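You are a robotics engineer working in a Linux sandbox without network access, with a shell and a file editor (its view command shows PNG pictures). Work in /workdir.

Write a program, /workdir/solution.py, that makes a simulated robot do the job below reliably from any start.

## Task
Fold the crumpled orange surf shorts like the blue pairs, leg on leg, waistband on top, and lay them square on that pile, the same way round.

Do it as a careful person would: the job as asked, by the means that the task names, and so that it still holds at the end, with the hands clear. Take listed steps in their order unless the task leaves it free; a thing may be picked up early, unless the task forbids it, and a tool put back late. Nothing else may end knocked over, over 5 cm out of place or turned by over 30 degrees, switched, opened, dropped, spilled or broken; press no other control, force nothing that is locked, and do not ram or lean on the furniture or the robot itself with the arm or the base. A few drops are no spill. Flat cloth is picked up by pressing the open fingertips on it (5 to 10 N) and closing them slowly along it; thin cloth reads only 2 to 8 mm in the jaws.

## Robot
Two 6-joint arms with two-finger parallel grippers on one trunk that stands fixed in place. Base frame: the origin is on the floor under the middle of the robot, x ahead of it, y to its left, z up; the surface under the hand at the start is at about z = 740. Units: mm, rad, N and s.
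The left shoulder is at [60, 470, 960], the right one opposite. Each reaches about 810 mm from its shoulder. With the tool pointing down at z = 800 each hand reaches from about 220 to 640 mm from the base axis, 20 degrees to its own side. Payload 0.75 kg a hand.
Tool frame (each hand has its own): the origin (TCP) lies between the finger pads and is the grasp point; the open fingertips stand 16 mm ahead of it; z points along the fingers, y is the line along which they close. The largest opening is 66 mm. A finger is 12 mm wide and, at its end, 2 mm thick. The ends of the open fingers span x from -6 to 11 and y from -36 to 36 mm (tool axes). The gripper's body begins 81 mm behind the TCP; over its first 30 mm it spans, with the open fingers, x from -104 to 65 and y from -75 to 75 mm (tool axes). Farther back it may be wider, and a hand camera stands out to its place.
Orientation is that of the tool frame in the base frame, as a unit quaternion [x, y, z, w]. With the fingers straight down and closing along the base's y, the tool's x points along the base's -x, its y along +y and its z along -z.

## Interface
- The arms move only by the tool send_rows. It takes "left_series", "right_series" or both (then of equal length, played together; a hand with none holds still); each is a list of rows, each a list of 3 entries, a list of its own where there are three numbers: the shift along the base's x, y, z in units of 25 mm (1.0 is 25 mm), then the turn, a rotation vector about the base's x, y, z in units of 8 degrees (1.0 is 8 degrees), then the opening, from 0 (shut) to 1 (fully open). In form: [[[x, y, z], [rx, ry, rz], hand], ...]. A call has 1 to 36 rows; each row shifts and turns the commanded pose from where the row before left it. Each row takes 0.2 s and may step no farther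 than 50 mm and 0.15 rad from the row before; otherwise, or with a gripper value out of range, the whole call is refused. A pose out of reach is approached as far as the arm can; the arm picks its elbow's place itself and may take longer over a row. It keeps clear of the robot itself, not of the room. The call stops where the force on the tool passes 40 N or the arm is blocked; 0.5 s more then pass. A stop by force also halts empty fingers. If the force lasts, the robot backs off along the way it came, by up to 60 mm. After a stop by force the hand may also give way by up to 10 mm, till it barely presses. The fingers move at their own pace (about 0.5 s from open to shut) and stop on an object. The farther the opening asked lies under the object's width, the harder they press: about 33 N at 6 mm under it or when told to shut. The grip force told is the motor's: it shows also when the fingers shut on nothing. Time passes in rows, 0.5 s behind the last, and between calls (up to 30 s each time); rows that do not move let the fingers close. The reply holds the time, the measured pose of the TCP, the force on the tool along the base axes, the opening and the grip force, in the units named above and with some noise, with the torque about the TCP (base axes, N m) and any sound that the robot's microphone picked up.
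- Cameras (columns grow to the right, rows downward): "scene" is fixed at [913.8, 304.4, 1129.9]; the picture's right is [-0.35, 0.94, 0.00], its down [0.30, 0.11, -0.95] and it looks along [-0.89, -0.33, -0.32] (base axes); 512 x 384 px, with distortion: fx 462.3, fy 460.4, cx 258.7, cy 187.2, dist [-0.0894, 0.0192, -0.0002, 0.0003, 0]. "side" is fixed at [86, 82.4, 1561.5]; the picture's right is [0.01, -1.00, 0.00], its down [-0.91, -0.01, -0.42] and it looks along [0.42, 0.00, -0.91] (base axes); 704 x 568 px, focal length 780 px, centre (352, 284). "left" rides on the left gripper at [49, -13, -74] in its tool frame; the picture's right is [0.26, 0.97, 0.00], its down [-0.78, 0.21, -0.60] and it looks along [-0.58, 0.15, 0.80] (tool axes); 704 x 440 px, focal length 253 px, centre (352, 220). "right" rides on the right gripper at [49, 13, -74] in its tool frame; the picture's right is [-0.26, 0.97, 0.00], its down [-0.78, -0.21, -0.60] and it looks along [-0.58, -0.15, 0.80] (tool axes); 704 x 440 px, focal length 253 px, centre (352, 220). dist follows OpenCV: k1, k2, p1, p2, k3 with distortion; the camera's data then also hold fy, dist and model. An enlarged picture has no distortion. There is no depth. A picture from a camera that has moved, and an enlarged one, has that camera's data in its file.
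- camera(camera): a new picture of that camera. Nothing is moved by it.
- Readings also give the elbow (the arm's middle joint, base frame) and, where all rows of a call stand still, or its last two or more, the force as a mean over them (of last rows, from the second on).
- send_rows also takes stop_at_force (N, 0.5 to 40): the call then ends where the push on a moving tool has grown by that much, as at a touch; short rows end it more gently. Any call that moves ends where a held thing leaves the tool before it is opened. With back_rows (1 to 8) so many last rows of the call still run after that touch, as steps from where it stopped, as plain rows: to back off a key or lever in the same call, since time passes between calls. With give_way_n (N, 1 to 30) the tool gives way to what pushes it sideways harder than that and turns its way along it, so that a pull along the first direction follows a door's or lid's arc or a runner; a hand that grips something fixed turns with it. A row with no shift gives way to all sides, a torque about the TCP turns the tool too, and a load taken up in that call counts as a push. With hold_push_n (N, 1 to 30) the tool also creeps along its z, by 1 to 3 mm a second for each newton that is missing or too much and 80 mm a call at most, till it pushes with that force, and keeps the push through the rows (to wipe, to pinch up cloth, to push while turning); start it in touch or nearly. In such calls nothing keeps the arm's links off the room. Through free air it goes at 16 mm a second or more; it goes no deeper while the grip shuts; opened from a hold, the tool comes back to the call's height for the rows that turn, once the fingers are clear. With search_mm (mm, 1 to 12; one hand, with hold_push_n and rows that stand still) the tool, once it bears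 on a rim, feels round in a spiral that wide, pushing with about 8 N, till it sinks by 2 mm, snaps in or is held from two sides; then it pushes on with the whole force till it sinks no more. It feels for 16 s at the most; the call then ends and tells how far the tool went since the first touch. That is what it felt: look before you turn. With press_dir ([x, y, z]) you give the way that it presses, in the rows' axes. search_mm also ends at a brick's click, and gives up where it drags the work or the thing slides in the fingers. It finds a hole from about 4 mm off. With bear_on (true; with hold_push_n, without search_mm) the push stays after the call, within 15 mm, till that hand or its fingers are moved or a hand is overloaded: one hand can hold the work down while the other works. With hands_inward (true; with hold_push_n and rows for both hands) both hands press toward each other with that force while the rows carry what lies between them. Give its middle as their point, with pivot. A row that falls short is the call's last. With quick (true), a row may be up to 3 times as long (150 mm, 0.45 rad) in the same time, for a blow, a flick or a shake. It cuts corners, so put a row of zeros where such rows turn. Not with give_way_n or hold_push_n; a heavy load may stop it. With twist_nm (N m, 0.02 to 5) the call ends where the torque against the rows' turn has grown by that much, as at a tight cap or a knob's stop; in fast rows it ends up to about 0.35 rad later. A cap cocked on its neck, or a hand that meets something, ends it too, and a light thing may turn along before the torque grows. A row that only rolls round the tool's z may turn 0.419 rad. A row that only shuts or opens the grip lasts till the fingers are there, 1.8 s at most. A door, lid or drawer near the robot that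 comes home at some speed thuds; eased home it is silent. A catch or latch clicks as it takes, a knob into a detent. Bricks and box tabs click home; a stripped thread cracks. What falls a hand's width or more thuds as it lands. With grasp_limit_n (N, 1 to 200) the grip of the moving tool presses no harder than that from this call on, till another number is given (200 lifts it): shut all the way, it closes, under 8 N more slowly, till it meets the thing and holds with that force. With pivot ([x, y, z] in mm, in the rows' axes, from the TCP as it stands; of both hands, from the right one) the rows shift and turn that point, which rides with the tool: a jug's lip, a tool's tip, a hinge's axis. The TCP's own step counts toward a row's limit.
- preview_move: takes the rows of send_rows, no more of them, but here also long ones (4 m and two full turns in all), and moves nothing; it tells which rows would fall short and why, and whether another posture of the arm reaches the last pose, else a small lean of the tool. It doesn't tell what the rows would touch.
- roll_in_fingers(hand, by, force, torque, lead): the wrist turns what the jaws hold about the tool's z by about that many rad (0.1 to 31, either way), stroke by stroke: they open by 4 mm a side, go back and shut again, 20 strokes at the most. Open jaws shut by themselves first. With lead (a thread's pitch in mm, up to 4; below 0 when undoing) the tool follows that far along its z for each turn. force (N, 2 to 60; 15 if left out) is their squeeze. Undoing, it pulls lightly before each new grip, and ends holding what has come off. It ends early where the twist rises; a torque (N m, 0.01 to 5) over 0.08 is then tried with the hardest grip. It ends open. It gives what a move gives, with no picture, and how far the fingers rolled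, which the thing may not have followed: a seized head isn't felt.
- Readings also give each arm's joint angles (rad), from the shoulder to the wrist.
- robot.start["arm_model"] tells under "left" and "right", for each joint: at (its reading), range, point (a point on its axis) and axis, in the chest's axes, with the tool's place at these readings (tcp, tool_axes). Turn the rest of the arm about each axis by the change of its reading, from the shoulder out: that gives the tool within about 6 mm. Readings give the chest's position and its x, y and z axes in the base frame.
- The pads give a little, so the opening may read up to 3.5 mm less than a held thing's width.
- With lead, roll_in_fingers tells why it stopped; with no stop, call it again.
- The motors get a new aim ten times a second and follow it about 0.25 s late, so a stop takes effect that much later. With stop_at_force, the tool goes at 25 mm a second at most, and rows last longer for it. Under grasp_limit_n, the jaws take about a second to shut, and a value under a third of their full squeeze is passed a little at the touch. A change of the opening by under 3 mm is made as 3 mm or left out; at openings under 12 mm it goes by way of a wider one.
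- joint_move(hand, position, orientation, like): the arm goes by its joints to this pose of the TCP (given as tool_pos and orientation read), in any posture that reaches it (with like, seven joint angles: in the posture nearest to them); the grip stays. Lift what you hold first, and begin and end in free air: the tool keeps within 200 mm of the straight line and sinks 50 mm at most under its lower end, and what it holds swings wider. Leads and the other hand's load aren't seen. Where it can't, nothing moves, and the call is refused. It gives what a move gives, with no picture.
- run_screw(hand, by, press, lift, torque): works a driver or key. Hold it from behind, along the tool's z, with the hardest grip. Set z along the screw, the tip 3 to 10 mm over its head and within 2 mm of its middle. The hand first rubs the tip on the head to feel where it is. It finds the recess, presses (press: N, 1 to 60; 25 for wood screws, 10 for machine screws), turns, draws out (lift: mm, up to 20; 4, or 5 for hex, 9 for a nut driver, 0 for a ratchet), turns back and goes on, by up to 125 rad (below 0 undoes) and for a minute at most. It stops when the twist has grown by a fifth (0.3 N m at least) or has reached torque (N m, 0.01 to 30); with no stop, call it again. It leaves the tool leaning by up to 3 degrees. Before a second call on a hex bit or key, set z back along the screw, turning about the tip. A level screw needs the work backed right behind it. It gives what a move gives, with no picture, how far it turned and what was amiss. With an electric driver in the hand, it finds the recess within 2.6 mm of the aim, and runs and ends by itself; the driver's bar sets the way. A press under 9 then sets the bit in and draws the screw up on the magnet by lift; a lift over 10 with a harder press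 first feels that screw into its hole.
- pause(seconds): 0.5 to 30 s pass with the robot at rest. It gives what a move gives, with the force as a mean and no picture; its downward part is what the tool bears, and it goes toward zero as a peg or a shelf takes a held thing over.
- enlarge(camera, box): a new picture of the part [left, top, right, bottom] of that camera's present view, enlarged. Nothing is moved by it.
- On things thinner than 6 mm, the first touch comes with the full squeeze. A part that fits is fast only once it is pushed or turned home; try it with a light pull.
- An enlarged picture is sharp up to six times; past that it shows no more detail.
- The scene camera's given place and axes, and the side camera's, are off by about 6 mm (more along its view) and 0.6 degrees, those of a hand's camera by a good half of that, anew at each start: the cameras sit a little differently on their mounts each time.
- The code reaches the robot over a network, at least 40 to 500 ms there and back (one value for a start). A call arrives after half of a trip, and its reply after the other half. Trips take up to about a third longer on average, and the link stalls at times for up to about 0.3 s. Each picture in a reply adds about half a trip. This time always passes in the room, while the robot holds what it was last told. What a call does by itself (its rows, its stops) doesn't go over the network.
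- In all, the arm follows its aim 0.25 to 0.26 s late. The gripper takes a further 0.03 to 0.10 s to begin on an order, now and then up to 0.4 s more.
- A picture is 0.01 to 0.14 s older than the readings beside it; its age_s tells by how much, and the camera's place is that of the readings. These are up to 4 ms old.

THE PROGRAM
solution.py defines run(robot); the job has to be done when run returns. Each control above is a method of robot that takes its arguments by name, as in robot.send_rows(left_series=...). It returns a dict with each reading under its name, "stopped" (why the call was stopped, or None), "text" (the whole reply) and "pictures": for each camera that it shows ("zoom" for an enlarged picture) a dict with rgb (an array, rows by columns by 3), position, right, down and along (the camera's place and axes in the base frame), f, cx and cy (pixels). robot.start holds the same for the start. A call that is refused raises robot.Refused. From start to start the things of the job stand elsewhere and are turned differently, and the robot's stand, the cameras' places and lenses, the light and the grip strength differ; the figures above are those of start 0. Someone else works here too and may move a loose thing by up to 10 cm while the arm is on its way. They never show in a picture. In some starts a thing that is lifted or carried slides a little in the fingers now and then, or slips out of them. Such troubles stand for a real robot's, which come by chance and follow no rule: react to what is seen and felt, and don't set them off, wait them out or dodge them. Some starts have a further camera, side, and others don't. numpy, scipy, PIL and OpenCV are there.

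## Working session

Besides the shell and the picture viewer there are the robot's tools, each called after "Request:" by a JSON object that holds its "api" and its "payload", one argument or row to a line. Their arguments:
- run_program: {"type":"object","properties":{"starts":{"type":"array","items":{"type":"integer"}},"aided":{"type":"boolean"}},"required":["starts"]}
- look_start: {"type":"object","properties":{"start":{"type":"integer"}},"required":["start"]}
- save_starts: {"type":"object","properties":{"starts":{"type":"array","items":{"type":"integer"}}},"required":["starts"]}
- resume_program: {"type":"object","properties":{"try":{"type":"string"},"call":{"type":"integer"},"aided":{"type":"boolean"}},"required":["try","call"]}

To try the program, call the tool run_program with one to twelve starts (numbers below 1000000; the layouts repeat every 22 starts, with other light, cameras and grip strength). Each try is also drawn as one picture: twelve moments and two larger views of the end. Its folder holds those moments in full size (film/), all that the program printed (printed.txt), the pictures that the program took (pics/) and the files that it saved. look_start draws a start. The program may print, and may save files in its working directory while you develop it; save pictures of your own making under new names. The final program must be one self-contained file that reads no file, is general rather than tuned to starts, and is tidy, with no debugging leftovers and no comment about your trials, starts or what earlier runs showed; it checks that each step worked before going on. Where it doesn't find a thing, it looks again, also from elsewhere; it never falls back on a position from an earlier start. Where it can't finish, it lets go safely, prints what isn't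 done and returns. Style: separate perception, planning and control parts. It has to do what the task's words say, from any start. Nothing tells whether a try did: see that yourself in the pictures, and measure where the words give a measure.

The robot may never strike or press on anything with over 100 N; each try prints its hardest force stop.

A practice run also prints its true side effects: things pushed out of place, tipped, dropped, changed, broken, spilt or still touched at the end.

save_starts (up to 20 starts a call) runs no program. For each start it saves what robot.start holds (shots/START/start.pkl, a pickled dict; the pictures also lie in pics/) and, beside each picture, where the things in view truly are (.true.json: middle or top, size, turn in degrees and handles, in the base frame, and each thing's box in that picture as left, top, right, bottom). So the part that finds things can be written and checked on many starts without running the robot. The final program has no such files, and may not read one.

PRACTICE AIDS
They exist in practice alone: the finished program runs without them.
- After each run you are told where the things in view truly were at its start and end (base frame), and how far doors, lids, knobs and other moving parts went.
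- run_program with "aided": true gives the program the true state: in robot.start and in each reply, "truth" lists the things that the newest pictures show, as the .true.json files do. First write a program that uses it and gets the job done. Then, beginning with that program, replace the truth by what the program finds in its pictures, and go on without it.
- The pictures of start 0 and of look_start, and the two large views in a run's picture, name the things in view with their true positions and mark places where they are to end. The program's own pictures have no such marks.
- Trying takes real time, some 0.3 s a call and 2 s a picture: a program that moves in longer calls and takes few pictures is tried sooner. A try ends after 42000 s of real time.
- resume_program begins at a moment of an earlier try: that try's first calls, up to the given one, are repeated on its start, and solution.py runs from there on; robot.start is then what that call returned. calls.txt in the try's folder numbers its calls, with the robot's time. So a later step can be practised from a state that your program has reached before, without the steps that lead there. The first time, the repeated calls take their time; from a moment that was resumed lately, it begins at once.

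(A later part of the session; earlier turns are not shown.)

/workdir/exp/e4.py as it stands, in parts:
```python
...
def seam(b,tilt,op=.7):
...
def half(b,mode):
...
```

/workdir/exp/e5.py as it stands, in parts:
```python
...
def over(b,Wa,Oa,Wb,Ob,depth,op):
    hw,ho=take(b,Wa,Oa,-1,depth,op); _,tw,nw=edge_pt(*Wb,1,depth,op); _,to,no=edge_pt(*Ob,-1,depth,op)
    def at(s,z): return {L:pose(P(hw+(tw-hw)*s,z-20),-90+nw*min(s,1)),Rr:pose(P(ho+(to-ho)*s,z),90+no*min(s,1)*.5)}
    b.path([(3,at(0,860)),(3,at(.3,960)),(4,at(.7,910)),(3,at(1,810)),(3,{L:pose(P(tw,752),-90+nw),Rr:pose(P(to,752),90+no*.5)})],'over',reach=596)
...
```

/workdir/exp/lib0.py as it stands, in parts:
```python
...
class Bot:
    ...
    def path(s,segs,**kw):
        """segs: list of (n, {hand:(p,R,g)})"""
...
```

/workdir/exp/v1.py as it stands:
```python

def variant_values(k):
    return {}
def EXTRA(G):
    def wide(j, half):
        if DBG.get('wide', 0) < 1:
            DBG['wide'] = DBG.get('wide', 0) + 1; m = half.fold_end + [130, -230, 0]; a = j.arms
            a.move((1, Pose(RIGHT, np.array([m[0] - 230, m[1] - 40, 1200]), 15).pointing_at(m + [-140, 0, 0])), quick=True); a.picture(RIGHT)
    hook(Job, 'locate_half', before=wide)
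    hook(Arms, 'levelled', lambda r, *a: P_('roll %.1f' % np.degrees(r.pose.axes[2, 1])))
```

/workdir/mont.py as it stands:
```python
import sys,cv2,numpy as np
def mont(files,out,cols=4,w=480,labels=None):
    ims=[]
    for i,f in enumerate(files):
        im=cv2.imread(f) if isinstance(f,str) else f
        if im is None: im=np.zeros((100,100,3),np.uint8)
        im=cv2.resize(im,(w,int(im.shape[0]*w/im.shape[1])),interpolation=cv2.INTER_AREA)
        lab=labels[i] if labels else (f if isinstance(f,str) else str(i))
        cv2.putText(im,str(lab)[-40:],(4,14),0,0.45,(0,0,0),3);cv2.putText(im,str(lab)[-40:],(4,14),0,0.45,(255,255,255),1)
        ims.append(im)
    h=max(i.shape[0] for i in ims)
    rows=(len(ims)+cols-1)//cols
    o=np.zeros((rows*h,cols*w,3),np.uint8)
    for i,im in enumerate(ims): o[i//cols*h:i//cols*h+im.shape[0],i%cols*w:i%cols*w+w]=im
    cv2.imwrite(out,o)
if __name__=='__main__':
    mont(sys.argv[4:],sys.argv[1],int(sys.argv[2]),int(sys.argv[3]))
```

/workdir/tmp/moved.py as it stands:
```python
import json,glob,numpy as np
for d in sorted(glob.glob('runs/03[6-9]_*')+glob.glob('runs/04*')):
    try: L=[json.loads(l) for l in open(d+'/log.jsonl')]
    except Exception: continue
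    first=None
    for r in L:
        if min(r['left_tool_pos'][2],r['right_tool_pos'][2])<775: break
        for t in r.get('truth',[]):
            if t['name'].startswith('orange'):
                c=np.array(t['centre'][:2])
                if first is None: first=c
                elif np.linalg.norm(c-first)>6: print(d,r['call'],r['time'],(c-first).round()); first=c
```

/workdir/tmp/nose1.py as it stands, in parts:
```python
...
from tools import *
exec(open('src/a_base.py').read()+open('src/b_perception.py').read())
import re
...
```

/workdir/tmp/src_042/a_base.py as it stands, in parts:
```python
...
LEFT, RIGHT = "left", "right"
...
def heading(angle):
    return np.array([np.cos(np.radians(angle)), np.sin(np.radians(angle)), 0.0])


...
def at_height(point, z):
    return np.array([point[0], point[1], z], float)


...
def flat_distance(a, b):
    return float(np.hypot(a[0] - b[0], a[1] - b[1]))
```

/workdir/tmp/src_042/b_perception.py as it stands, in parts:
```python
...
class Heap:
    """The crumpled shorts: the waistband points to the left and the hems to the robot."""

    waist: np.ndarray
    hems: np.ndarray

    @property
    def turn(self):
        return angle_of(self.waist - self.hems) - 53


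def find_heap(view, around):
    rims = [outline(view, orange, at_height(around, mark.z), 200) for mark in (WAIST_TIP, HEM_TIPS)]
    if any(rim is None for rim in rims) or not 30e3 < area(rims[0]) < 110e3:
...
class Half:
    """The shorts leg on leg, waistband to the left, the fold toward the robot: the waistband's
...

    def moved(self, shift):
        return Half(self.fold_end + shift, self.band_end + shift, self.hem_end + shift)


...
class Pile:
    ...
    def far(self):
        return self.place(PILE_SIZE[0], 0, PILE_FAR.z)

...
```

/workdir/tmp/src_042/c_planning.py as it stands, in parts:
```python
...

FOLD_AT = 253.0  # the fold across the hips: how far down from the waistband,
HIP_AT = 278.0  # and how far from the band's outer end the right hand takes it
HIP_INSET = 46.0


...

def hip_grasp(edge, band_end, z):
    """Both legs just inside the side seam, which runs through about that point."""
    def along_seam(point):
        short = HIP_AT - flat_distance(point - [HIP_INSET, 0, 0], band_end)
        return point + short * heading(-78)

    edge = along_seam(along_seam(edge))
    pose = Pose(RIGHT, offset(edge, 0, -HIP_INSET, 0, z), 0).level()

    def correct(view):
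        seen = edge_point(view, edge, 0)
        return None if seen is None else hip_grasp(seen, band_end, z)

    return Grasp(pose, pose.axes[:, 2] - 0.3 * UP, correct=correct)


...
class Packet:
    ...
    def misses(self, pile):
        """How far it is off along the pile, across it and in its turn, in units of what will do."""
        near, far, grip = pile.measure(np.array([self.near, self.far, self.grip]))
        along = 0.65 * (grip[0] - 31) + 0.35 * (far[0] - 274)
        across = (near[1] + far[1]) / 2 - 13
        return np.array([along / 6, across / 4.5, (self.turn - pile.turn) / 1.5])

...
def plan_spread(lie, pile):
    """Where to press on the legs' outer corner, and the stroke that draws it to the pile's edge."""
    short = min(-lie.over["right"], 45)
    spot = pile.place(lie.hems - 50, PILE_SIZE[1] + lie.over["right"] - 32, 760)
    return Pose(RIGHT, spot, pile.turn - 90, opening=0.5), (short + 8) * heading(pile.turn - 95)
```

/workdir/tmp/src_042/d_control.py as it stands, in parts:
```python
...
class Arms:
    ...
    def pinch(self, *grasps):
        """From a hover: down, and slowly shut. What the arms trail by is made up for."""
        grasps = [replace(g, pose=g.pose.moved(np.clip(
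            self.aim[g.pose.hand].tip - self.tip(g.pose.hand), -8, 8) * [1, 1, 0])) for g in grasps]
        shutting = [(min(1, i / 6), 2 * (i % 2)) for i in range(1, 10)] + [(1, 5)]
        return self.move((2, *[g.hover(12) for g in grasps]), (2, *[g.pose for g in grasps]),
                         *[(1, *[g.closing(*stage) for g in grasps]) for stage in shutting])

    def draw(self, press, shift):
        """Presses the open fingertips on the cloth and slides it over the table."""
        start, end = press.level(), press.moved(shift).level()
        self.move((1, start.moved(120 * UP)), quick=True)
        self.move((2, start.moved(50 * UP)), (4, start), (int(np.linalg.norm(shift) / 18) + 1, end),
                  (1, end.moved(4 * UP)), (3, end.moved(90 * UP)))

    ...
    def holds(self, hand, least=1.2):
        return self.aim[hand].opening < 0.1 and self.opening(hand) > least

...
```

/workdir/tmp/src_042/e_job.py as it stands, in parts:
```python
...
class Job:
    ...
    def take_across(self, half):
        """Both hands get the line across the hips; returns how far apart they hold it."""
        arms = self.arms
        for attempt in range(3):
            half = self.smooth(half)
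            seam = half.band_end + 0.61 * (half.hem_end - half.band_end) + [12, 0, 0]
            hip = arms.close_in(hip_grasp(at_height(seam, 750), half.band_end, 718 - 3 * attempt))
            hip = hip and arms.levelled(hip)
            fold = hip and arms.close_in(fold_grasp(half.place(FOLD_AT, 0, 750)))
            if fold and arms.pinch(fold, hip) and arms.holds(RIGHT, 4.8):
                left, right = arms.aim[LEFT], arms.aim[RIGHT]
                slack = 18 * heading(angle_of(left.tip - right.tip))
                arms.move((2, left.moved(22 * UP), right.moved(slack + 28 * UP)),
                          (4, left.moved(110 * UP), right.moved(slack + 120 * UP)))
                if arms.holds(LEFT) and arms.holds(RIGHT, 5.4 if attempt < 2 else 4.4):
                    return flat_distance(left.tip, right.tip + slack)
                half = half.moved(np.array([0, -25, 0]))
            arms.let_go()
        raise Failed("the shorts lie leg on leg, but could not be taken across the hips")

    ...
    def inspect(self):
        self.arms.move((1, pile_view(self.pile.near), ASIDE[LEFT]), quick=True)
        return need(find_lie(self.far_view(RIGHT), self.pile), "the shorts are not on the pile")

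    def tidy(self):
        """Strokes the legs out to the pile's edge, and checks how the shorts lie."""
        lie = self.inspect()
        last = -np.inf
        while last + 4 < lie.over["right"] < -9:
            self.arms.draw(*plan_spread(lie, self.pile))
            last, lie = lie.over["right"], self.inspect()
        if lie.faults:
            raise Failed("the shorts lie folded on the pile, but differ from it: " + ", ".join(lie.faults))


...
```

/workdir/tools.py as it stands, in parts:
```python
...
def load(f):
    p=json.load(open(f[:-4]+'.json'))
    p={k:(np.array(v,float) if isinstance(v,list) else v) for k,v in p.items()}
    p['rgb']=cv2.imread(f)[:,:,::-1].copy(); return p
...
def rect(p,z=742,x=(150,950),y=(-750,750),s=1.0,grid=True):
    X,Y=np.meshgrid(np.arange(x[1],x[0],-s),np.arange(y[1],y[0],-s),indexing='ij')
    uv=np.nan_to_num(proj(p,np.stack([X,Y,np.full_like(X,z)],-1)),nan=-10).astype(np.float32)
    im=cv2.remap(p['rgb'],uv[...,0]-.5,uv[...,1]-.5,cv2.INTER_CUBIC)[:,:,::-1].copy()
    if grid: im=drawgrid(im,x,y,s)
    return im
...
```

```bash
cd /workdir && cat lg2.py | head -30; python lg2.py 042 79 80 112 2>&1 | cut -c1-200
```

```text
"""lg2.py RUN start from to"""
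import sys,json,numpy as np
from scipy.spatial.transform import Rotation as Rot
def tip(d,h): return np.array(d[h+'_tool_pos'])+16*Rot.from_quat(d[h+'_orientation']).as_matrix()[:,2]
I=lambda v:' '.join('%.0f'%x for x in v)
last=None
for l in open(f'runs/{sys.argv[1]}_start{sys.argv[2]}/log.jsonl'):
    d=json.loads(l); i=d['call']
    if not int(sys.argv[3])<=i<=int(sys.argv[4]): continue
    s=f"{i} {d['tag']} {d.get('time','')}"; show=False
    if 'left_tool_pos' in d and 'aim' in d:
        show=True
        for h in('left','right'): s+=f" | {I(tip(d,h))} aim {I(d['aim'][h][:6])} o{d[h+'_opening']} F {I(d[h+'_force'])}"
    t=[x for x in d.get('truth',[]) if x['name'].startswith('orange')]
    if t and t[0]['own_corners']+[t[0]['neck']]!=last: t=t[0]; last=t['own_corners']+[t['neck']]; show=True; s+=' || '+', '.join(n+' '+I(p) for n,p in zip(['O0','O1','W2','W3','N'],last))+' top %.0f'%t['top_z']
    if show: print(s)
80 move 105.6 | 424 22 795 aim 426 17 812 90 0 0 o65.9 F 5 -5 -1 | 606 -349 852 aim 605 -347 865 0 0 0 o65.9 F 10 0 -1 || O0 536 -341 786, O1 562 -321 775, W2 525 138 746, W3 540 124 771, N 366 155 77
82 move 108.0 | 543 177 824 aim 550 172 840 0 0 0 o65.9 F -2 1 -2 | 605 -349 853 aim 605 -347 865 0 0 0 o65.9 F 8 2 -0
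84 move 109.7 | 363 171 834 aim 365 172 837 0 0 0 o65.9 F 5 -4 -1 | 605 -349 853 aim 605 -347 865 0 0 0 o65.9 F 8 2 -2
86 move 111.7 | 361 173 833 aim 365 172 837 0 0 0 o65.9 F 3 -4 -2 | 520 -118 818 aim 522 -121 813 0 0 0 o65.9 F -2 -1 1
88 move 113.4 | 361 173 833 aim 365 172 837 0 0 0 o65.9 F 3 -2 -1 | 547 -118 762 aim 549 -121 760 0 7 -5 o65.9 F 1 1 3 || O0 536 -340 786, O1 562 -321 775, W2 525 138 746, W3 540 124 771, N 366 155 77
90 move 114.9 | 361 173 833 aim 365 172 837 0 0 0 o65.9 F 4 -3 -2 | 556 -114 749 aim 557 -120 730 0 7 3 o65.9 F -9 -4 17 || O0 538 -329 786, O1 566 -314 777, W2 525 139 746, W3 540 125 771, N 366 154 
91 move 116.1 | 361 173 833 aim 365 172 837 0 0 0 o65.9 F 2 -3 -2 | 561 -111 749 aim 559 -120 718 0 7 3 o65.9 F -12 -6 23 || O0 542 -326 786, O1 569 -311 777, W2 525 140 746, W3 539 127 771, N 366 152
92 move 117.2 | 361 173 833 aim 365 172 837 0 0 0 o65.9 F 3 -3 -2 | 564 -109 748 aim 559 -120 718 0 9 -2 o65.9 F -1 0 22 || O0 544 -325 786, O1 570 -310 778, W2 524 141 746, W3 539 128 771, N 365 152 
93 move 118.4 | 361 173 833 aim 365 172 837 0 0 0 o65.9 F 3 -3 -2 | 564 -109 748 aim 559 -120 718 0 8 -6 o65.9 F -2 1 20 || O0 544 -325 786, O1 570 -310 777, W2 524 141 746, W3 539 128 771, N 365 152 
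94 move 119.6 | 361 173 833 aim 365 172 837 0 0 0 o65.9 F 3 -2 -0 | 564 -108 746 aim 559 -120 718 0 8 -10 o65.9 F -6 -3 18
95 move 120.7 | 361 173 833 aim 365 172 837 0 0 0 o65.9 F 2 -2 -2 | 566 -106 749 aim 559 -120 718 0 9 -15 o65.6 F 0 2 19 || O0 544 -326 786, O1 571 -311 777, W2 524 142 746, W3 539 129 771, N 365 151 
96 move 121.8 | 361 173 833 aim 365 172 837 0 0 0 o65.9 F 2 -3 -2 | 552 -116 748 aim 554 -120 753 0 9 -11 o65.9 F 9 7 1 || O0 544 -325 786, O1 570 -310 778, W2 528 138 746, W3 542 125 771, N 367 151 7
97 move 123.9 | 317 -38 821 aim 321 -46 826 90 7 -3 o46.1 F -3 8 0 | 551 -117 748 aim 554 -120 753 0 9 -11 o65.9 F 8 6 0
99 move 125.7 | 349 -54 768 aim 349 -62 773 90 11 -6 o46.1 F -4 8 2 | 551 -117 748 aim 554 -120 753 0 9 -11 o65.9 F 6 6 0
101 move 129.6 | 358 -84 736 aim 356 -87 736 90 11 -6 o0.0 F -2 4 6 | 566 -111 747 aim 562 -123 723 0 9 -11 o8.0 F -5 -1 15 || O0 561 -302 786, O1 583 -299 776, W2 532 125 747, W3 551 103 772, N 380 1
102 move 131.6 | 354 -79 822 aim 356 -87 846 90 12 -6 o0.0 F 0 0 -3 | 540 -126 821 aim 544 -120 843 0 9 -11 o7.7 F 0 1 -4 || O0 562 -301 785, O1 583 -298 776, W2 555 92 746, W3 571 69 769, N 406 124 7
103 move 138.7 | 355 -80 824 aim 356 -87 846 90 12 -6 o0.0 F 1 -1 -2 | 543 -123 766 aim 544 -120 765 0 9 -11 o45.8 F 2 2 1 || O0 561 -301 786, O1 583 -297 777, W2 555 92 747, W3 571 68 771, N 405 126 
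104 move 140.0 | 355 -82 844 aim 356 -87 865 90 13 -6 o65.9 F 3 -8 -1 | 541 -125 846 aim 544 -120 865 0 9 -11 o65.9 F 0 0 -2
105 move 142.1 | 414 -14 829 aim 418 -16 842 90 6 -5 o65.9 F -1 0 -0 | 484 -236 865 aim 486 -239 872 112 0 0 o65.9 F 7 4 -2
106 move 149.9 | 411 -9 790 aim 418 -16 812 90 6 -5 o65.9 F 0 -0 -2 | 463 -335 825 aim 472 -338 832 112 0 0 o65.9 F -0 0 -3 || O0 581 -384 778, O1 582 -320 773, W2 552 94 747, W3 570 67 771, N 401 118
107 move 151.0 | 470 78 830 aim 471 72 849 82 0 -0 o65.9 F 1 -0 -3 | 464 -335 826 aim 472 -338 832 112 0 0 o65.9 F -0 1 -3 || O0 581 -384 778, O1 582 -320 773, W2 552 94 747, W3 570 67 771, N 401 118 
108 move 154.4 | 465 131 803 aim 471 126 819 82 0 -0 o65.9 F 0 0 -2 | 464 -335 826 aim 472 -338 832 112 0 0 o65.9 F 1 1 -2 || O0 571 -365 781, O1 581 -319 774, W2 547 131 747, W3 562 103 774, N 393 14
109 move 157.5 | 466 131 804 aim 471 126 819 82 0 -0 o65.9 F 0 0 -2 | 349 -515 823 aim 349 -519 819 -90 0 0 o65.9 F 4 -0 -1 || O0 571 -365 781, O1 581 -319 774, W2 547 131 747, W3 563 103 774, N 393 1
111 move 158.9 | 466 131 805 aim 471 126 819 82 0 -0 o65.9 F 0 0 -2 | 347 -515 888 aim 349 -519 889 -90 0 0 o65.9 F -1 -0 -2
112 move 160.9 | 466 130 805 aim 471 126 819 82 0 -0 o65.9 F 1 -1 -3 | 602 -338 866 aim 603 -337 865 0 0 0 o65.9 F -9 -2 -1
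```

```bash
cd /workdir && grep -o 'PILE MOVED[^;]*' runs/*/printed.txt | cut -c1-120; sed -i "s/if min(r\['left_tool_pos'\]/if 'left_tool_pos' in r and min(r['left_tool_pos']/; s/r\['time'\]/r.get('time')/" tmp/moved.py; python tmp/moved.py; python - <<'E'
import sys; sys.path.insert(0,'.')
from tools import *
R='runs/042_start79/pics/'; fs=[f for f in sorted(glob.glob(R+'*left.png')) if 95<int(f[-12:-9])<125]; print([f[-12:] for f in fs])
for f in fs: print(f[-12:],load(f)['position'])
E
```

```text
runs/021_start6/printed.txt:PILE MOVED 73 -1 -2
runs/032_start19/printed.txt:PILE MOVED 70 -3 -4
runs/032_start19/printed.txt:PILE MOVED 71 -19 -19
runs/032_start19/printed.txt:PILE MOVED 78 -5 -12
runs/032_start19/printed.txt:PILE MOVED 79 -19 -22
runs/032_start2/printed.txt:PILE MOVED 78 -3 -6
runs/034_start0/printed.txt:PILE MOVED 78 -1 -6
runs/034_start13/printed.txt:PILE MOVED 78 -7 -13
runs/034_start13/printed.txt:PILE MOVED 101 -5 -10
runs/034_start14/printed.txt:PILE MOVED 65 1 -6
runs/034_start18/printed.txt:PILE MOVED 79 -1 -5
runs/034_start21/printed.txt:PILE MOVED 120 0 -4
runs/036_start7/printed.txt:PILE MOVED 57 -5 2
runs/037_start15/printed.txt:PILE MOVED 97 -6 -5
runs/038_start11/printed.txt:PILE MOVED 78 1 -3
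runs/036_start13 33 33.7 [ -12. -121.]
runs/036_start14 33 33.4 [ 27. -99.]
runs/036_start19 35 28.3 [  16. -104.]
runs/036_start21 39 32.4 [ 12. -68.]
runs/036_start9 35 37.5 [ 11. -77.]
runs/037_start13 33 33.4 [ -13. -121.]
runs/037_start14 33 32.9 [ 27. -96.]
runs/037_start19 35 28.0 [  16. -104.]
runs/037_start21 37 31.0 [ 13. -68.]
runs/037_start4 37 38.6 [ -5. -57.]
runs/037_start9 35 36.5 [ 12. -75.]
runs/038_start13 33 33.3 [ -13. -121.]
runs/038_start14 33 33.2 [ 26. -96.]
runs/038_start19 35 28.1 [  15. -104.]
runs/038_start21 37 31.4 [ 14. -67.]
runs/038_start9 35 36.5 [ 10. -77.]
runs/039_start20 33 32.0 [  27. -174.]
runs/039_start24 37 32.9 [ 12. -98.]
runs/039_start26 37 33.1 [ -4. -54.]
runs/040_start31 35 38.6 [ 14. -77.]
runs/040_start35 31 40.3 [ -12. -119.]
runs/040_start36 33 30.9 [ 20. -97.]
runs/040_start41 35 37.8 [  16. -103.]
runs/040_start43 37 31.9 [ 13. -68.]
runs/041_start35 31 40.6 [ -12. -118.]
runs/041_start41 35 38.0 [  16. -102.]
runs/041_start46 37 37.2 [ 12. -95.]
runs/041_start48 37 34.4 [ -4. -52.]
runs/041_start57 31 40.1 [ -12. -119.]
runs/041_start64 33 39.2 [  23. -174.]
runs/042_start70 35 38.5 [ -6. -55.]
runs/042_start79 31 34.7 [ -12. -119.]
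runs/042_start85 37 36.6 [  16. -106.]
runs/042_start87 37 38.2 [ 13. -70.]
['100_left.png', '102_left.png', '117_left.png', '119_left.png']
100_left.png [496.1 162.3 915.4]
102_left.png [312.9 159.4 922.7]
117_left.png [329.4 -79.1 915.1]
119_left.png [360.5 -87.1 864.1]
```

```bash
cd /workdir && python - <<'E'
import sys; sys.path.insert(0,'.')
from tools import *
R='runs/042_start79/pics/'; ims=[cv2.imread(R+f) for f in ('117_left.png','119_left.png')]
fs=sorted(glob.glob(R+'*left.png')); i=[k for k,f in enumerate(fs) if '119_' in f][0]; print([f[-12:] for f in fs[i:]])
ims+= [rect(load(R+f),750,(280,460),(-200,60),.4) for f in ('117_left.png','119_left.png')]
mont(ims,'tmp/a2.png',2,650,['117','119','117','119'])
E
python - <<'E'
import json,glob,re,numpy as np
# left opening after the fold pinch, all runs since 039
for d in sorted(glob.glob('/workdir/runs/039_*')+glob.glob('/workdir/runs/04*')):
    s=open(d+'/printed.txt').read(); print(d[-11:],re.findall(r'roll \S+; pinch lean \d+ (\S+)/',s),end='; ')
E
```

```text
['119_left.png', '140_left.png', '142_left.png', '145_left.png', '147_left.png', '161_left.png', '163_left.png', '172_left.png', '174_left.png', '176_left.png', '178_left.png', '181_left.png', '183_left.png', '185_left.png', '187_left.png']
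039_start18 ['3.5']; 039_start20 ['10.4']; 039_start22 ['6.3']; 039_start24 ['3.8']; 039_start26 ['7.5']; 039_start27 ['7.6']; 039_start28 ['4.5']; 039_start30 ['8.8']; 039_start32 ['9.4']; 039_start34 ['7.0']; 039_start38 ['3.8']; 039_start39 ['3.4']; 040_start23 ['7.2']; 040_start25 ['3.6']; 040_start29 ['3.8']; 040_start31 ['3.5']; 040_start33 ['10.2']; 040_start35 ['4.1']; 040_start36 ['3.4']; 040_start37 ['3.5']; 040_start41 ['11.2']; 040_start43 ['8.6']; 040_start50 ['4.0']; 040_start52 ['7.2']; 041_start35 ['4.3']; 041_start41 ['10.5']; 041_start44 ['12.6']; 041_start46 ['4.6']; 041_start48 ['8.6']; 041_start50 ['7.2']; 041_start54 []; 041_start56 []; 041_start57 ['4.4']; 041_start60 ['6.7']; 041_start61 ['3.5']; 041_start64 ['8.9']; 042_start66 ['3.6']; 042_start70 ['8.7']; 042_start71 ['6.7']; 042_start72 ['3.8']; 042_start74 ['7.8']; 042_start76 ['9.2']; 042_start78 ['3.7']; 042_start79 ['0.0', '6.1']; 042_start82 ['8.4']; 042_start84 ['4.7']; 042_start85 ['7.3']; 042_start87 ['7.3']; 
```

View /workdir/tmp/a2.png

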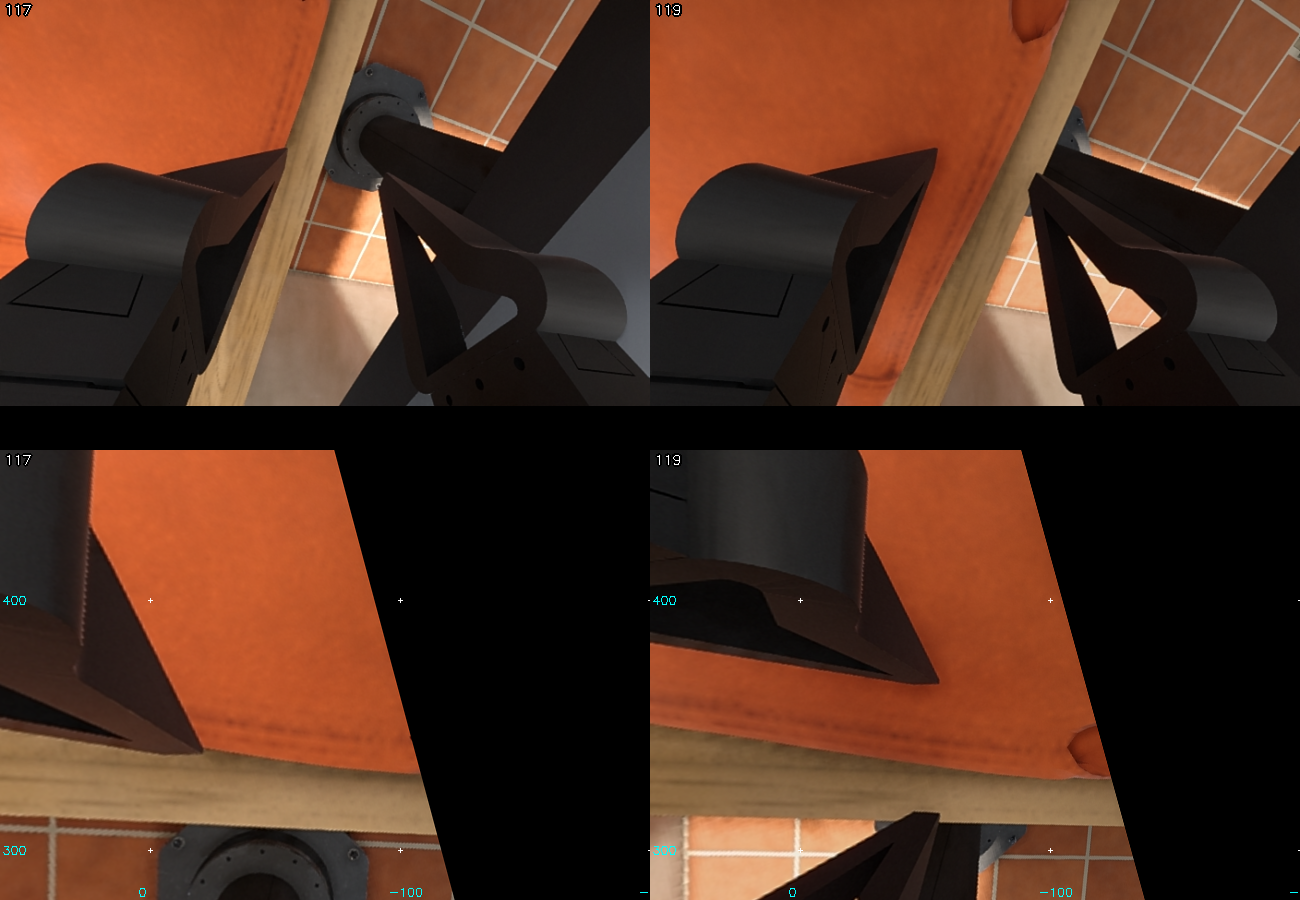

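```bash
cd /workdir && python - <<'E'
def sub(f,a,b):
    s=open(f).read(); assert s.count(a)==1,(f,a,s.count(a)); open(f,'w').write(s.replace(a,b))
P='src/c_planning.py'; B='src/b_perception.py'; J='src/e_job.py'
sub(P,'''FOLD_AT = 253.0  # the fold across the hips: how far down from the waistband,
HIP_AT = 278.0  # and how far from the band's outer end the right hand takes it
HIP_INSET = 46.0
''','''# The line across the hips: how far down from the waistband the hands take it, at the leg-on-leg
# fold and at the side seam, and how far inside that seam.
FOLD_AT, HIP_AT = 252.0, 277.0
HIP_INSET = 46.0
''')
sub(P,'''def hip_grasp(edge, band_end, z):
    """Both legs just inside the side seam, which runs through about that point."""
    def along_seam(point):
        short = HIP_AT - flat_distance(point - [HIP_INSET, 0, 0], band_end)
        return point + short * heading(-78)

    edge = along_seam(along_seam(edge))
''','''def hip_grasp(edge, half, z):
    """Both legs just inside the side seam, which runs through about that point."""
    edge = edge + (HIP_AT - half.down(edge - [HIP_INSET, 0, 0])) * heading(half.turn - 76)
''')
sub(P,'hip_grasp(seen, band_end, z)','hip_grasp(seen, half, z)')
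sub(P,'0.65 * (grip[0] - 31) + 0.35 * (far[0] - 274)','0.65 * (grip[0] - 34) + 0.35 * (far[0] - 277)')
sub(B,'''    def moved(self, shift):
        return Half(''','''    def down(self, point):
        return (point - self.fold_end) @ heading(self.turn - 90)

    def moved(self, shift):
        return Half(''')
sub(B,'''    @property
    def faults(self):''','''    @property
    def narrow(self):
        """How much the shorts lack at the right edge or in their width."""
        return -self.over["right"] - min(0, self.over["left"])

    @property
    def faults(self):''')
sub(J,'at_height(seam, 750), half.band_end, 718','at_height(seam, 750), half, 718')
sub(J,'if fold and arms.pinch(fold, hip) and arms.holds(RIGHT, 4.8):','if fold and arms.pinch(fold, hip) and arms.holds(LEFT) and arms.holds(RIGHT, 4.8):')
sub(J,'''        last = -np.inf
        while last + 4 < lie.over["right"] < -9:
            self.arms.draw(*plan_spread(lie, self.pile))
            last, lie = lie.over["right"], self.inspect()''','''        last = np.inf
        while 14 < lie.narrow < last - 4 and lie.over["right"] < -5:
            self.arms.draw(*plan_spread(lie, self.pile))
            last, lie = lie.narrow, self.inspect()''')
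E
python mk3.py exp/v1.py 0 && python dry5.py 22 13 2>&1 | tail -20 | cut -c1-400; awk 'length>100' src/*.py | wc -l; awk 'length>110' src/*.py | wc -l
```

```text
== start 22
variant 0; pile 294 -254 err 3 6, 3 -2, -4 12; waist True 5.6/0; pinch lean 10 5.6/0 5.6/0; wipe z 762; draw 0 59; 
 half t85 turn -1 x 289 gap 409 W 1 186 O 456 290 side 466 | err N -22 66 W 475 156 O 167 -286 , 167 -286 dW 0 top 825; roll 0.0; pinch lean 0 5.6/0 5.6/0; span 187 5.6/0 5.6/0; laid 5.6/0; 
g 234 115 K 64 -3 t47 N 236 -187 L292; g 214 153 K 56 22 t42 N 244 -148 L244; g 205 198 K 50 62 t40 N 243 -102 L192; g 165 217 K 38 58 t31 N 258 -72 L144; g 117 219 K 27 39 t18 N 273 -43 L92; g 68 211 K 18 19 t6 N 279 -9 L40; g 45 202 K 17 6 t-0 N 281 7 L12; g 38 209 K 10 13 t-0 N 274 14 L4; 
 over 18 -29 19 -18 hems 191 true 12 -12 22 -20 off | O 183 297, O 183 297, W 263 168, W 263 168, N 266 -17 top 825 t 134.10000000000002; draw -3 -26; 
 over 18 -29 19 -18 hems 191 true 12 -12 22 -20 off | O 183 297, O 183 297, W 263 168, W 263 168, N 266 -17 top 825 t 141.70000000000002; LET GO; Not done: the shorts lie folded on the pile, but differ from it: near edge by 18 mm, far edge by -29 mm, left edge by 19 mm
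cpu 12.8

== start 13
variant 0; pile 344 -204 err 4 6, 4 -3, -4 10; draw -11 -142; waist True 5.6/0; pinch lean 0 5.6/0 5.6/0; wipe z 762; draw 0 61; 
 half t98 turn -1 x 337 gap 409 W 2 187 O 455 290 side 465 | err N -26 66 W 523 205 O 216 -333 , 216 -333 dW 0 top 825; roll 0.0; pinch lean 24 5.6/0 5.6/0; span 186 5.6/0 5.6/0; laid 5.6/0; 
g 235 118 K 65 1 t47 N 237 -183 L288; g 213 157 K 56 26 t42 N 245 -143 L236; g 202 202 K 49 65 t40 N 244 -97 L184; g 159 217 K 36 55 t29 N 261 -69 L140; g 111 218 K 25 36 t17 N 274 -39 L84; g 66 211 K 18 19 t6 N 279 -8 L40; g 45 202 K 17 7 t-0 N 281 8 L12; g 38 208 K 10 13 t-0 N 274 14 L4; 
 over 17 -30 19 -19 hems 189 true 12 -12 22 -20 off | O 183 297, O 183 297, W 263 168, W 263 168, N 266 -17 top 825 t 146.5; draw -3 -27; 
 over 17 -30 19 -19 hems 189 true 12 -12 22 -20 off | O 183 297, O 183 297, W 263 168, W 263 168, N 266 -17 top 825 t 154.10000000000002; LET GO; Not done: the shorts lie folded on the pile, but differ from it: near edge by 17 mm, far edge by -30 mm, left edge by 19 mm
cpu 12.6
17
2
```

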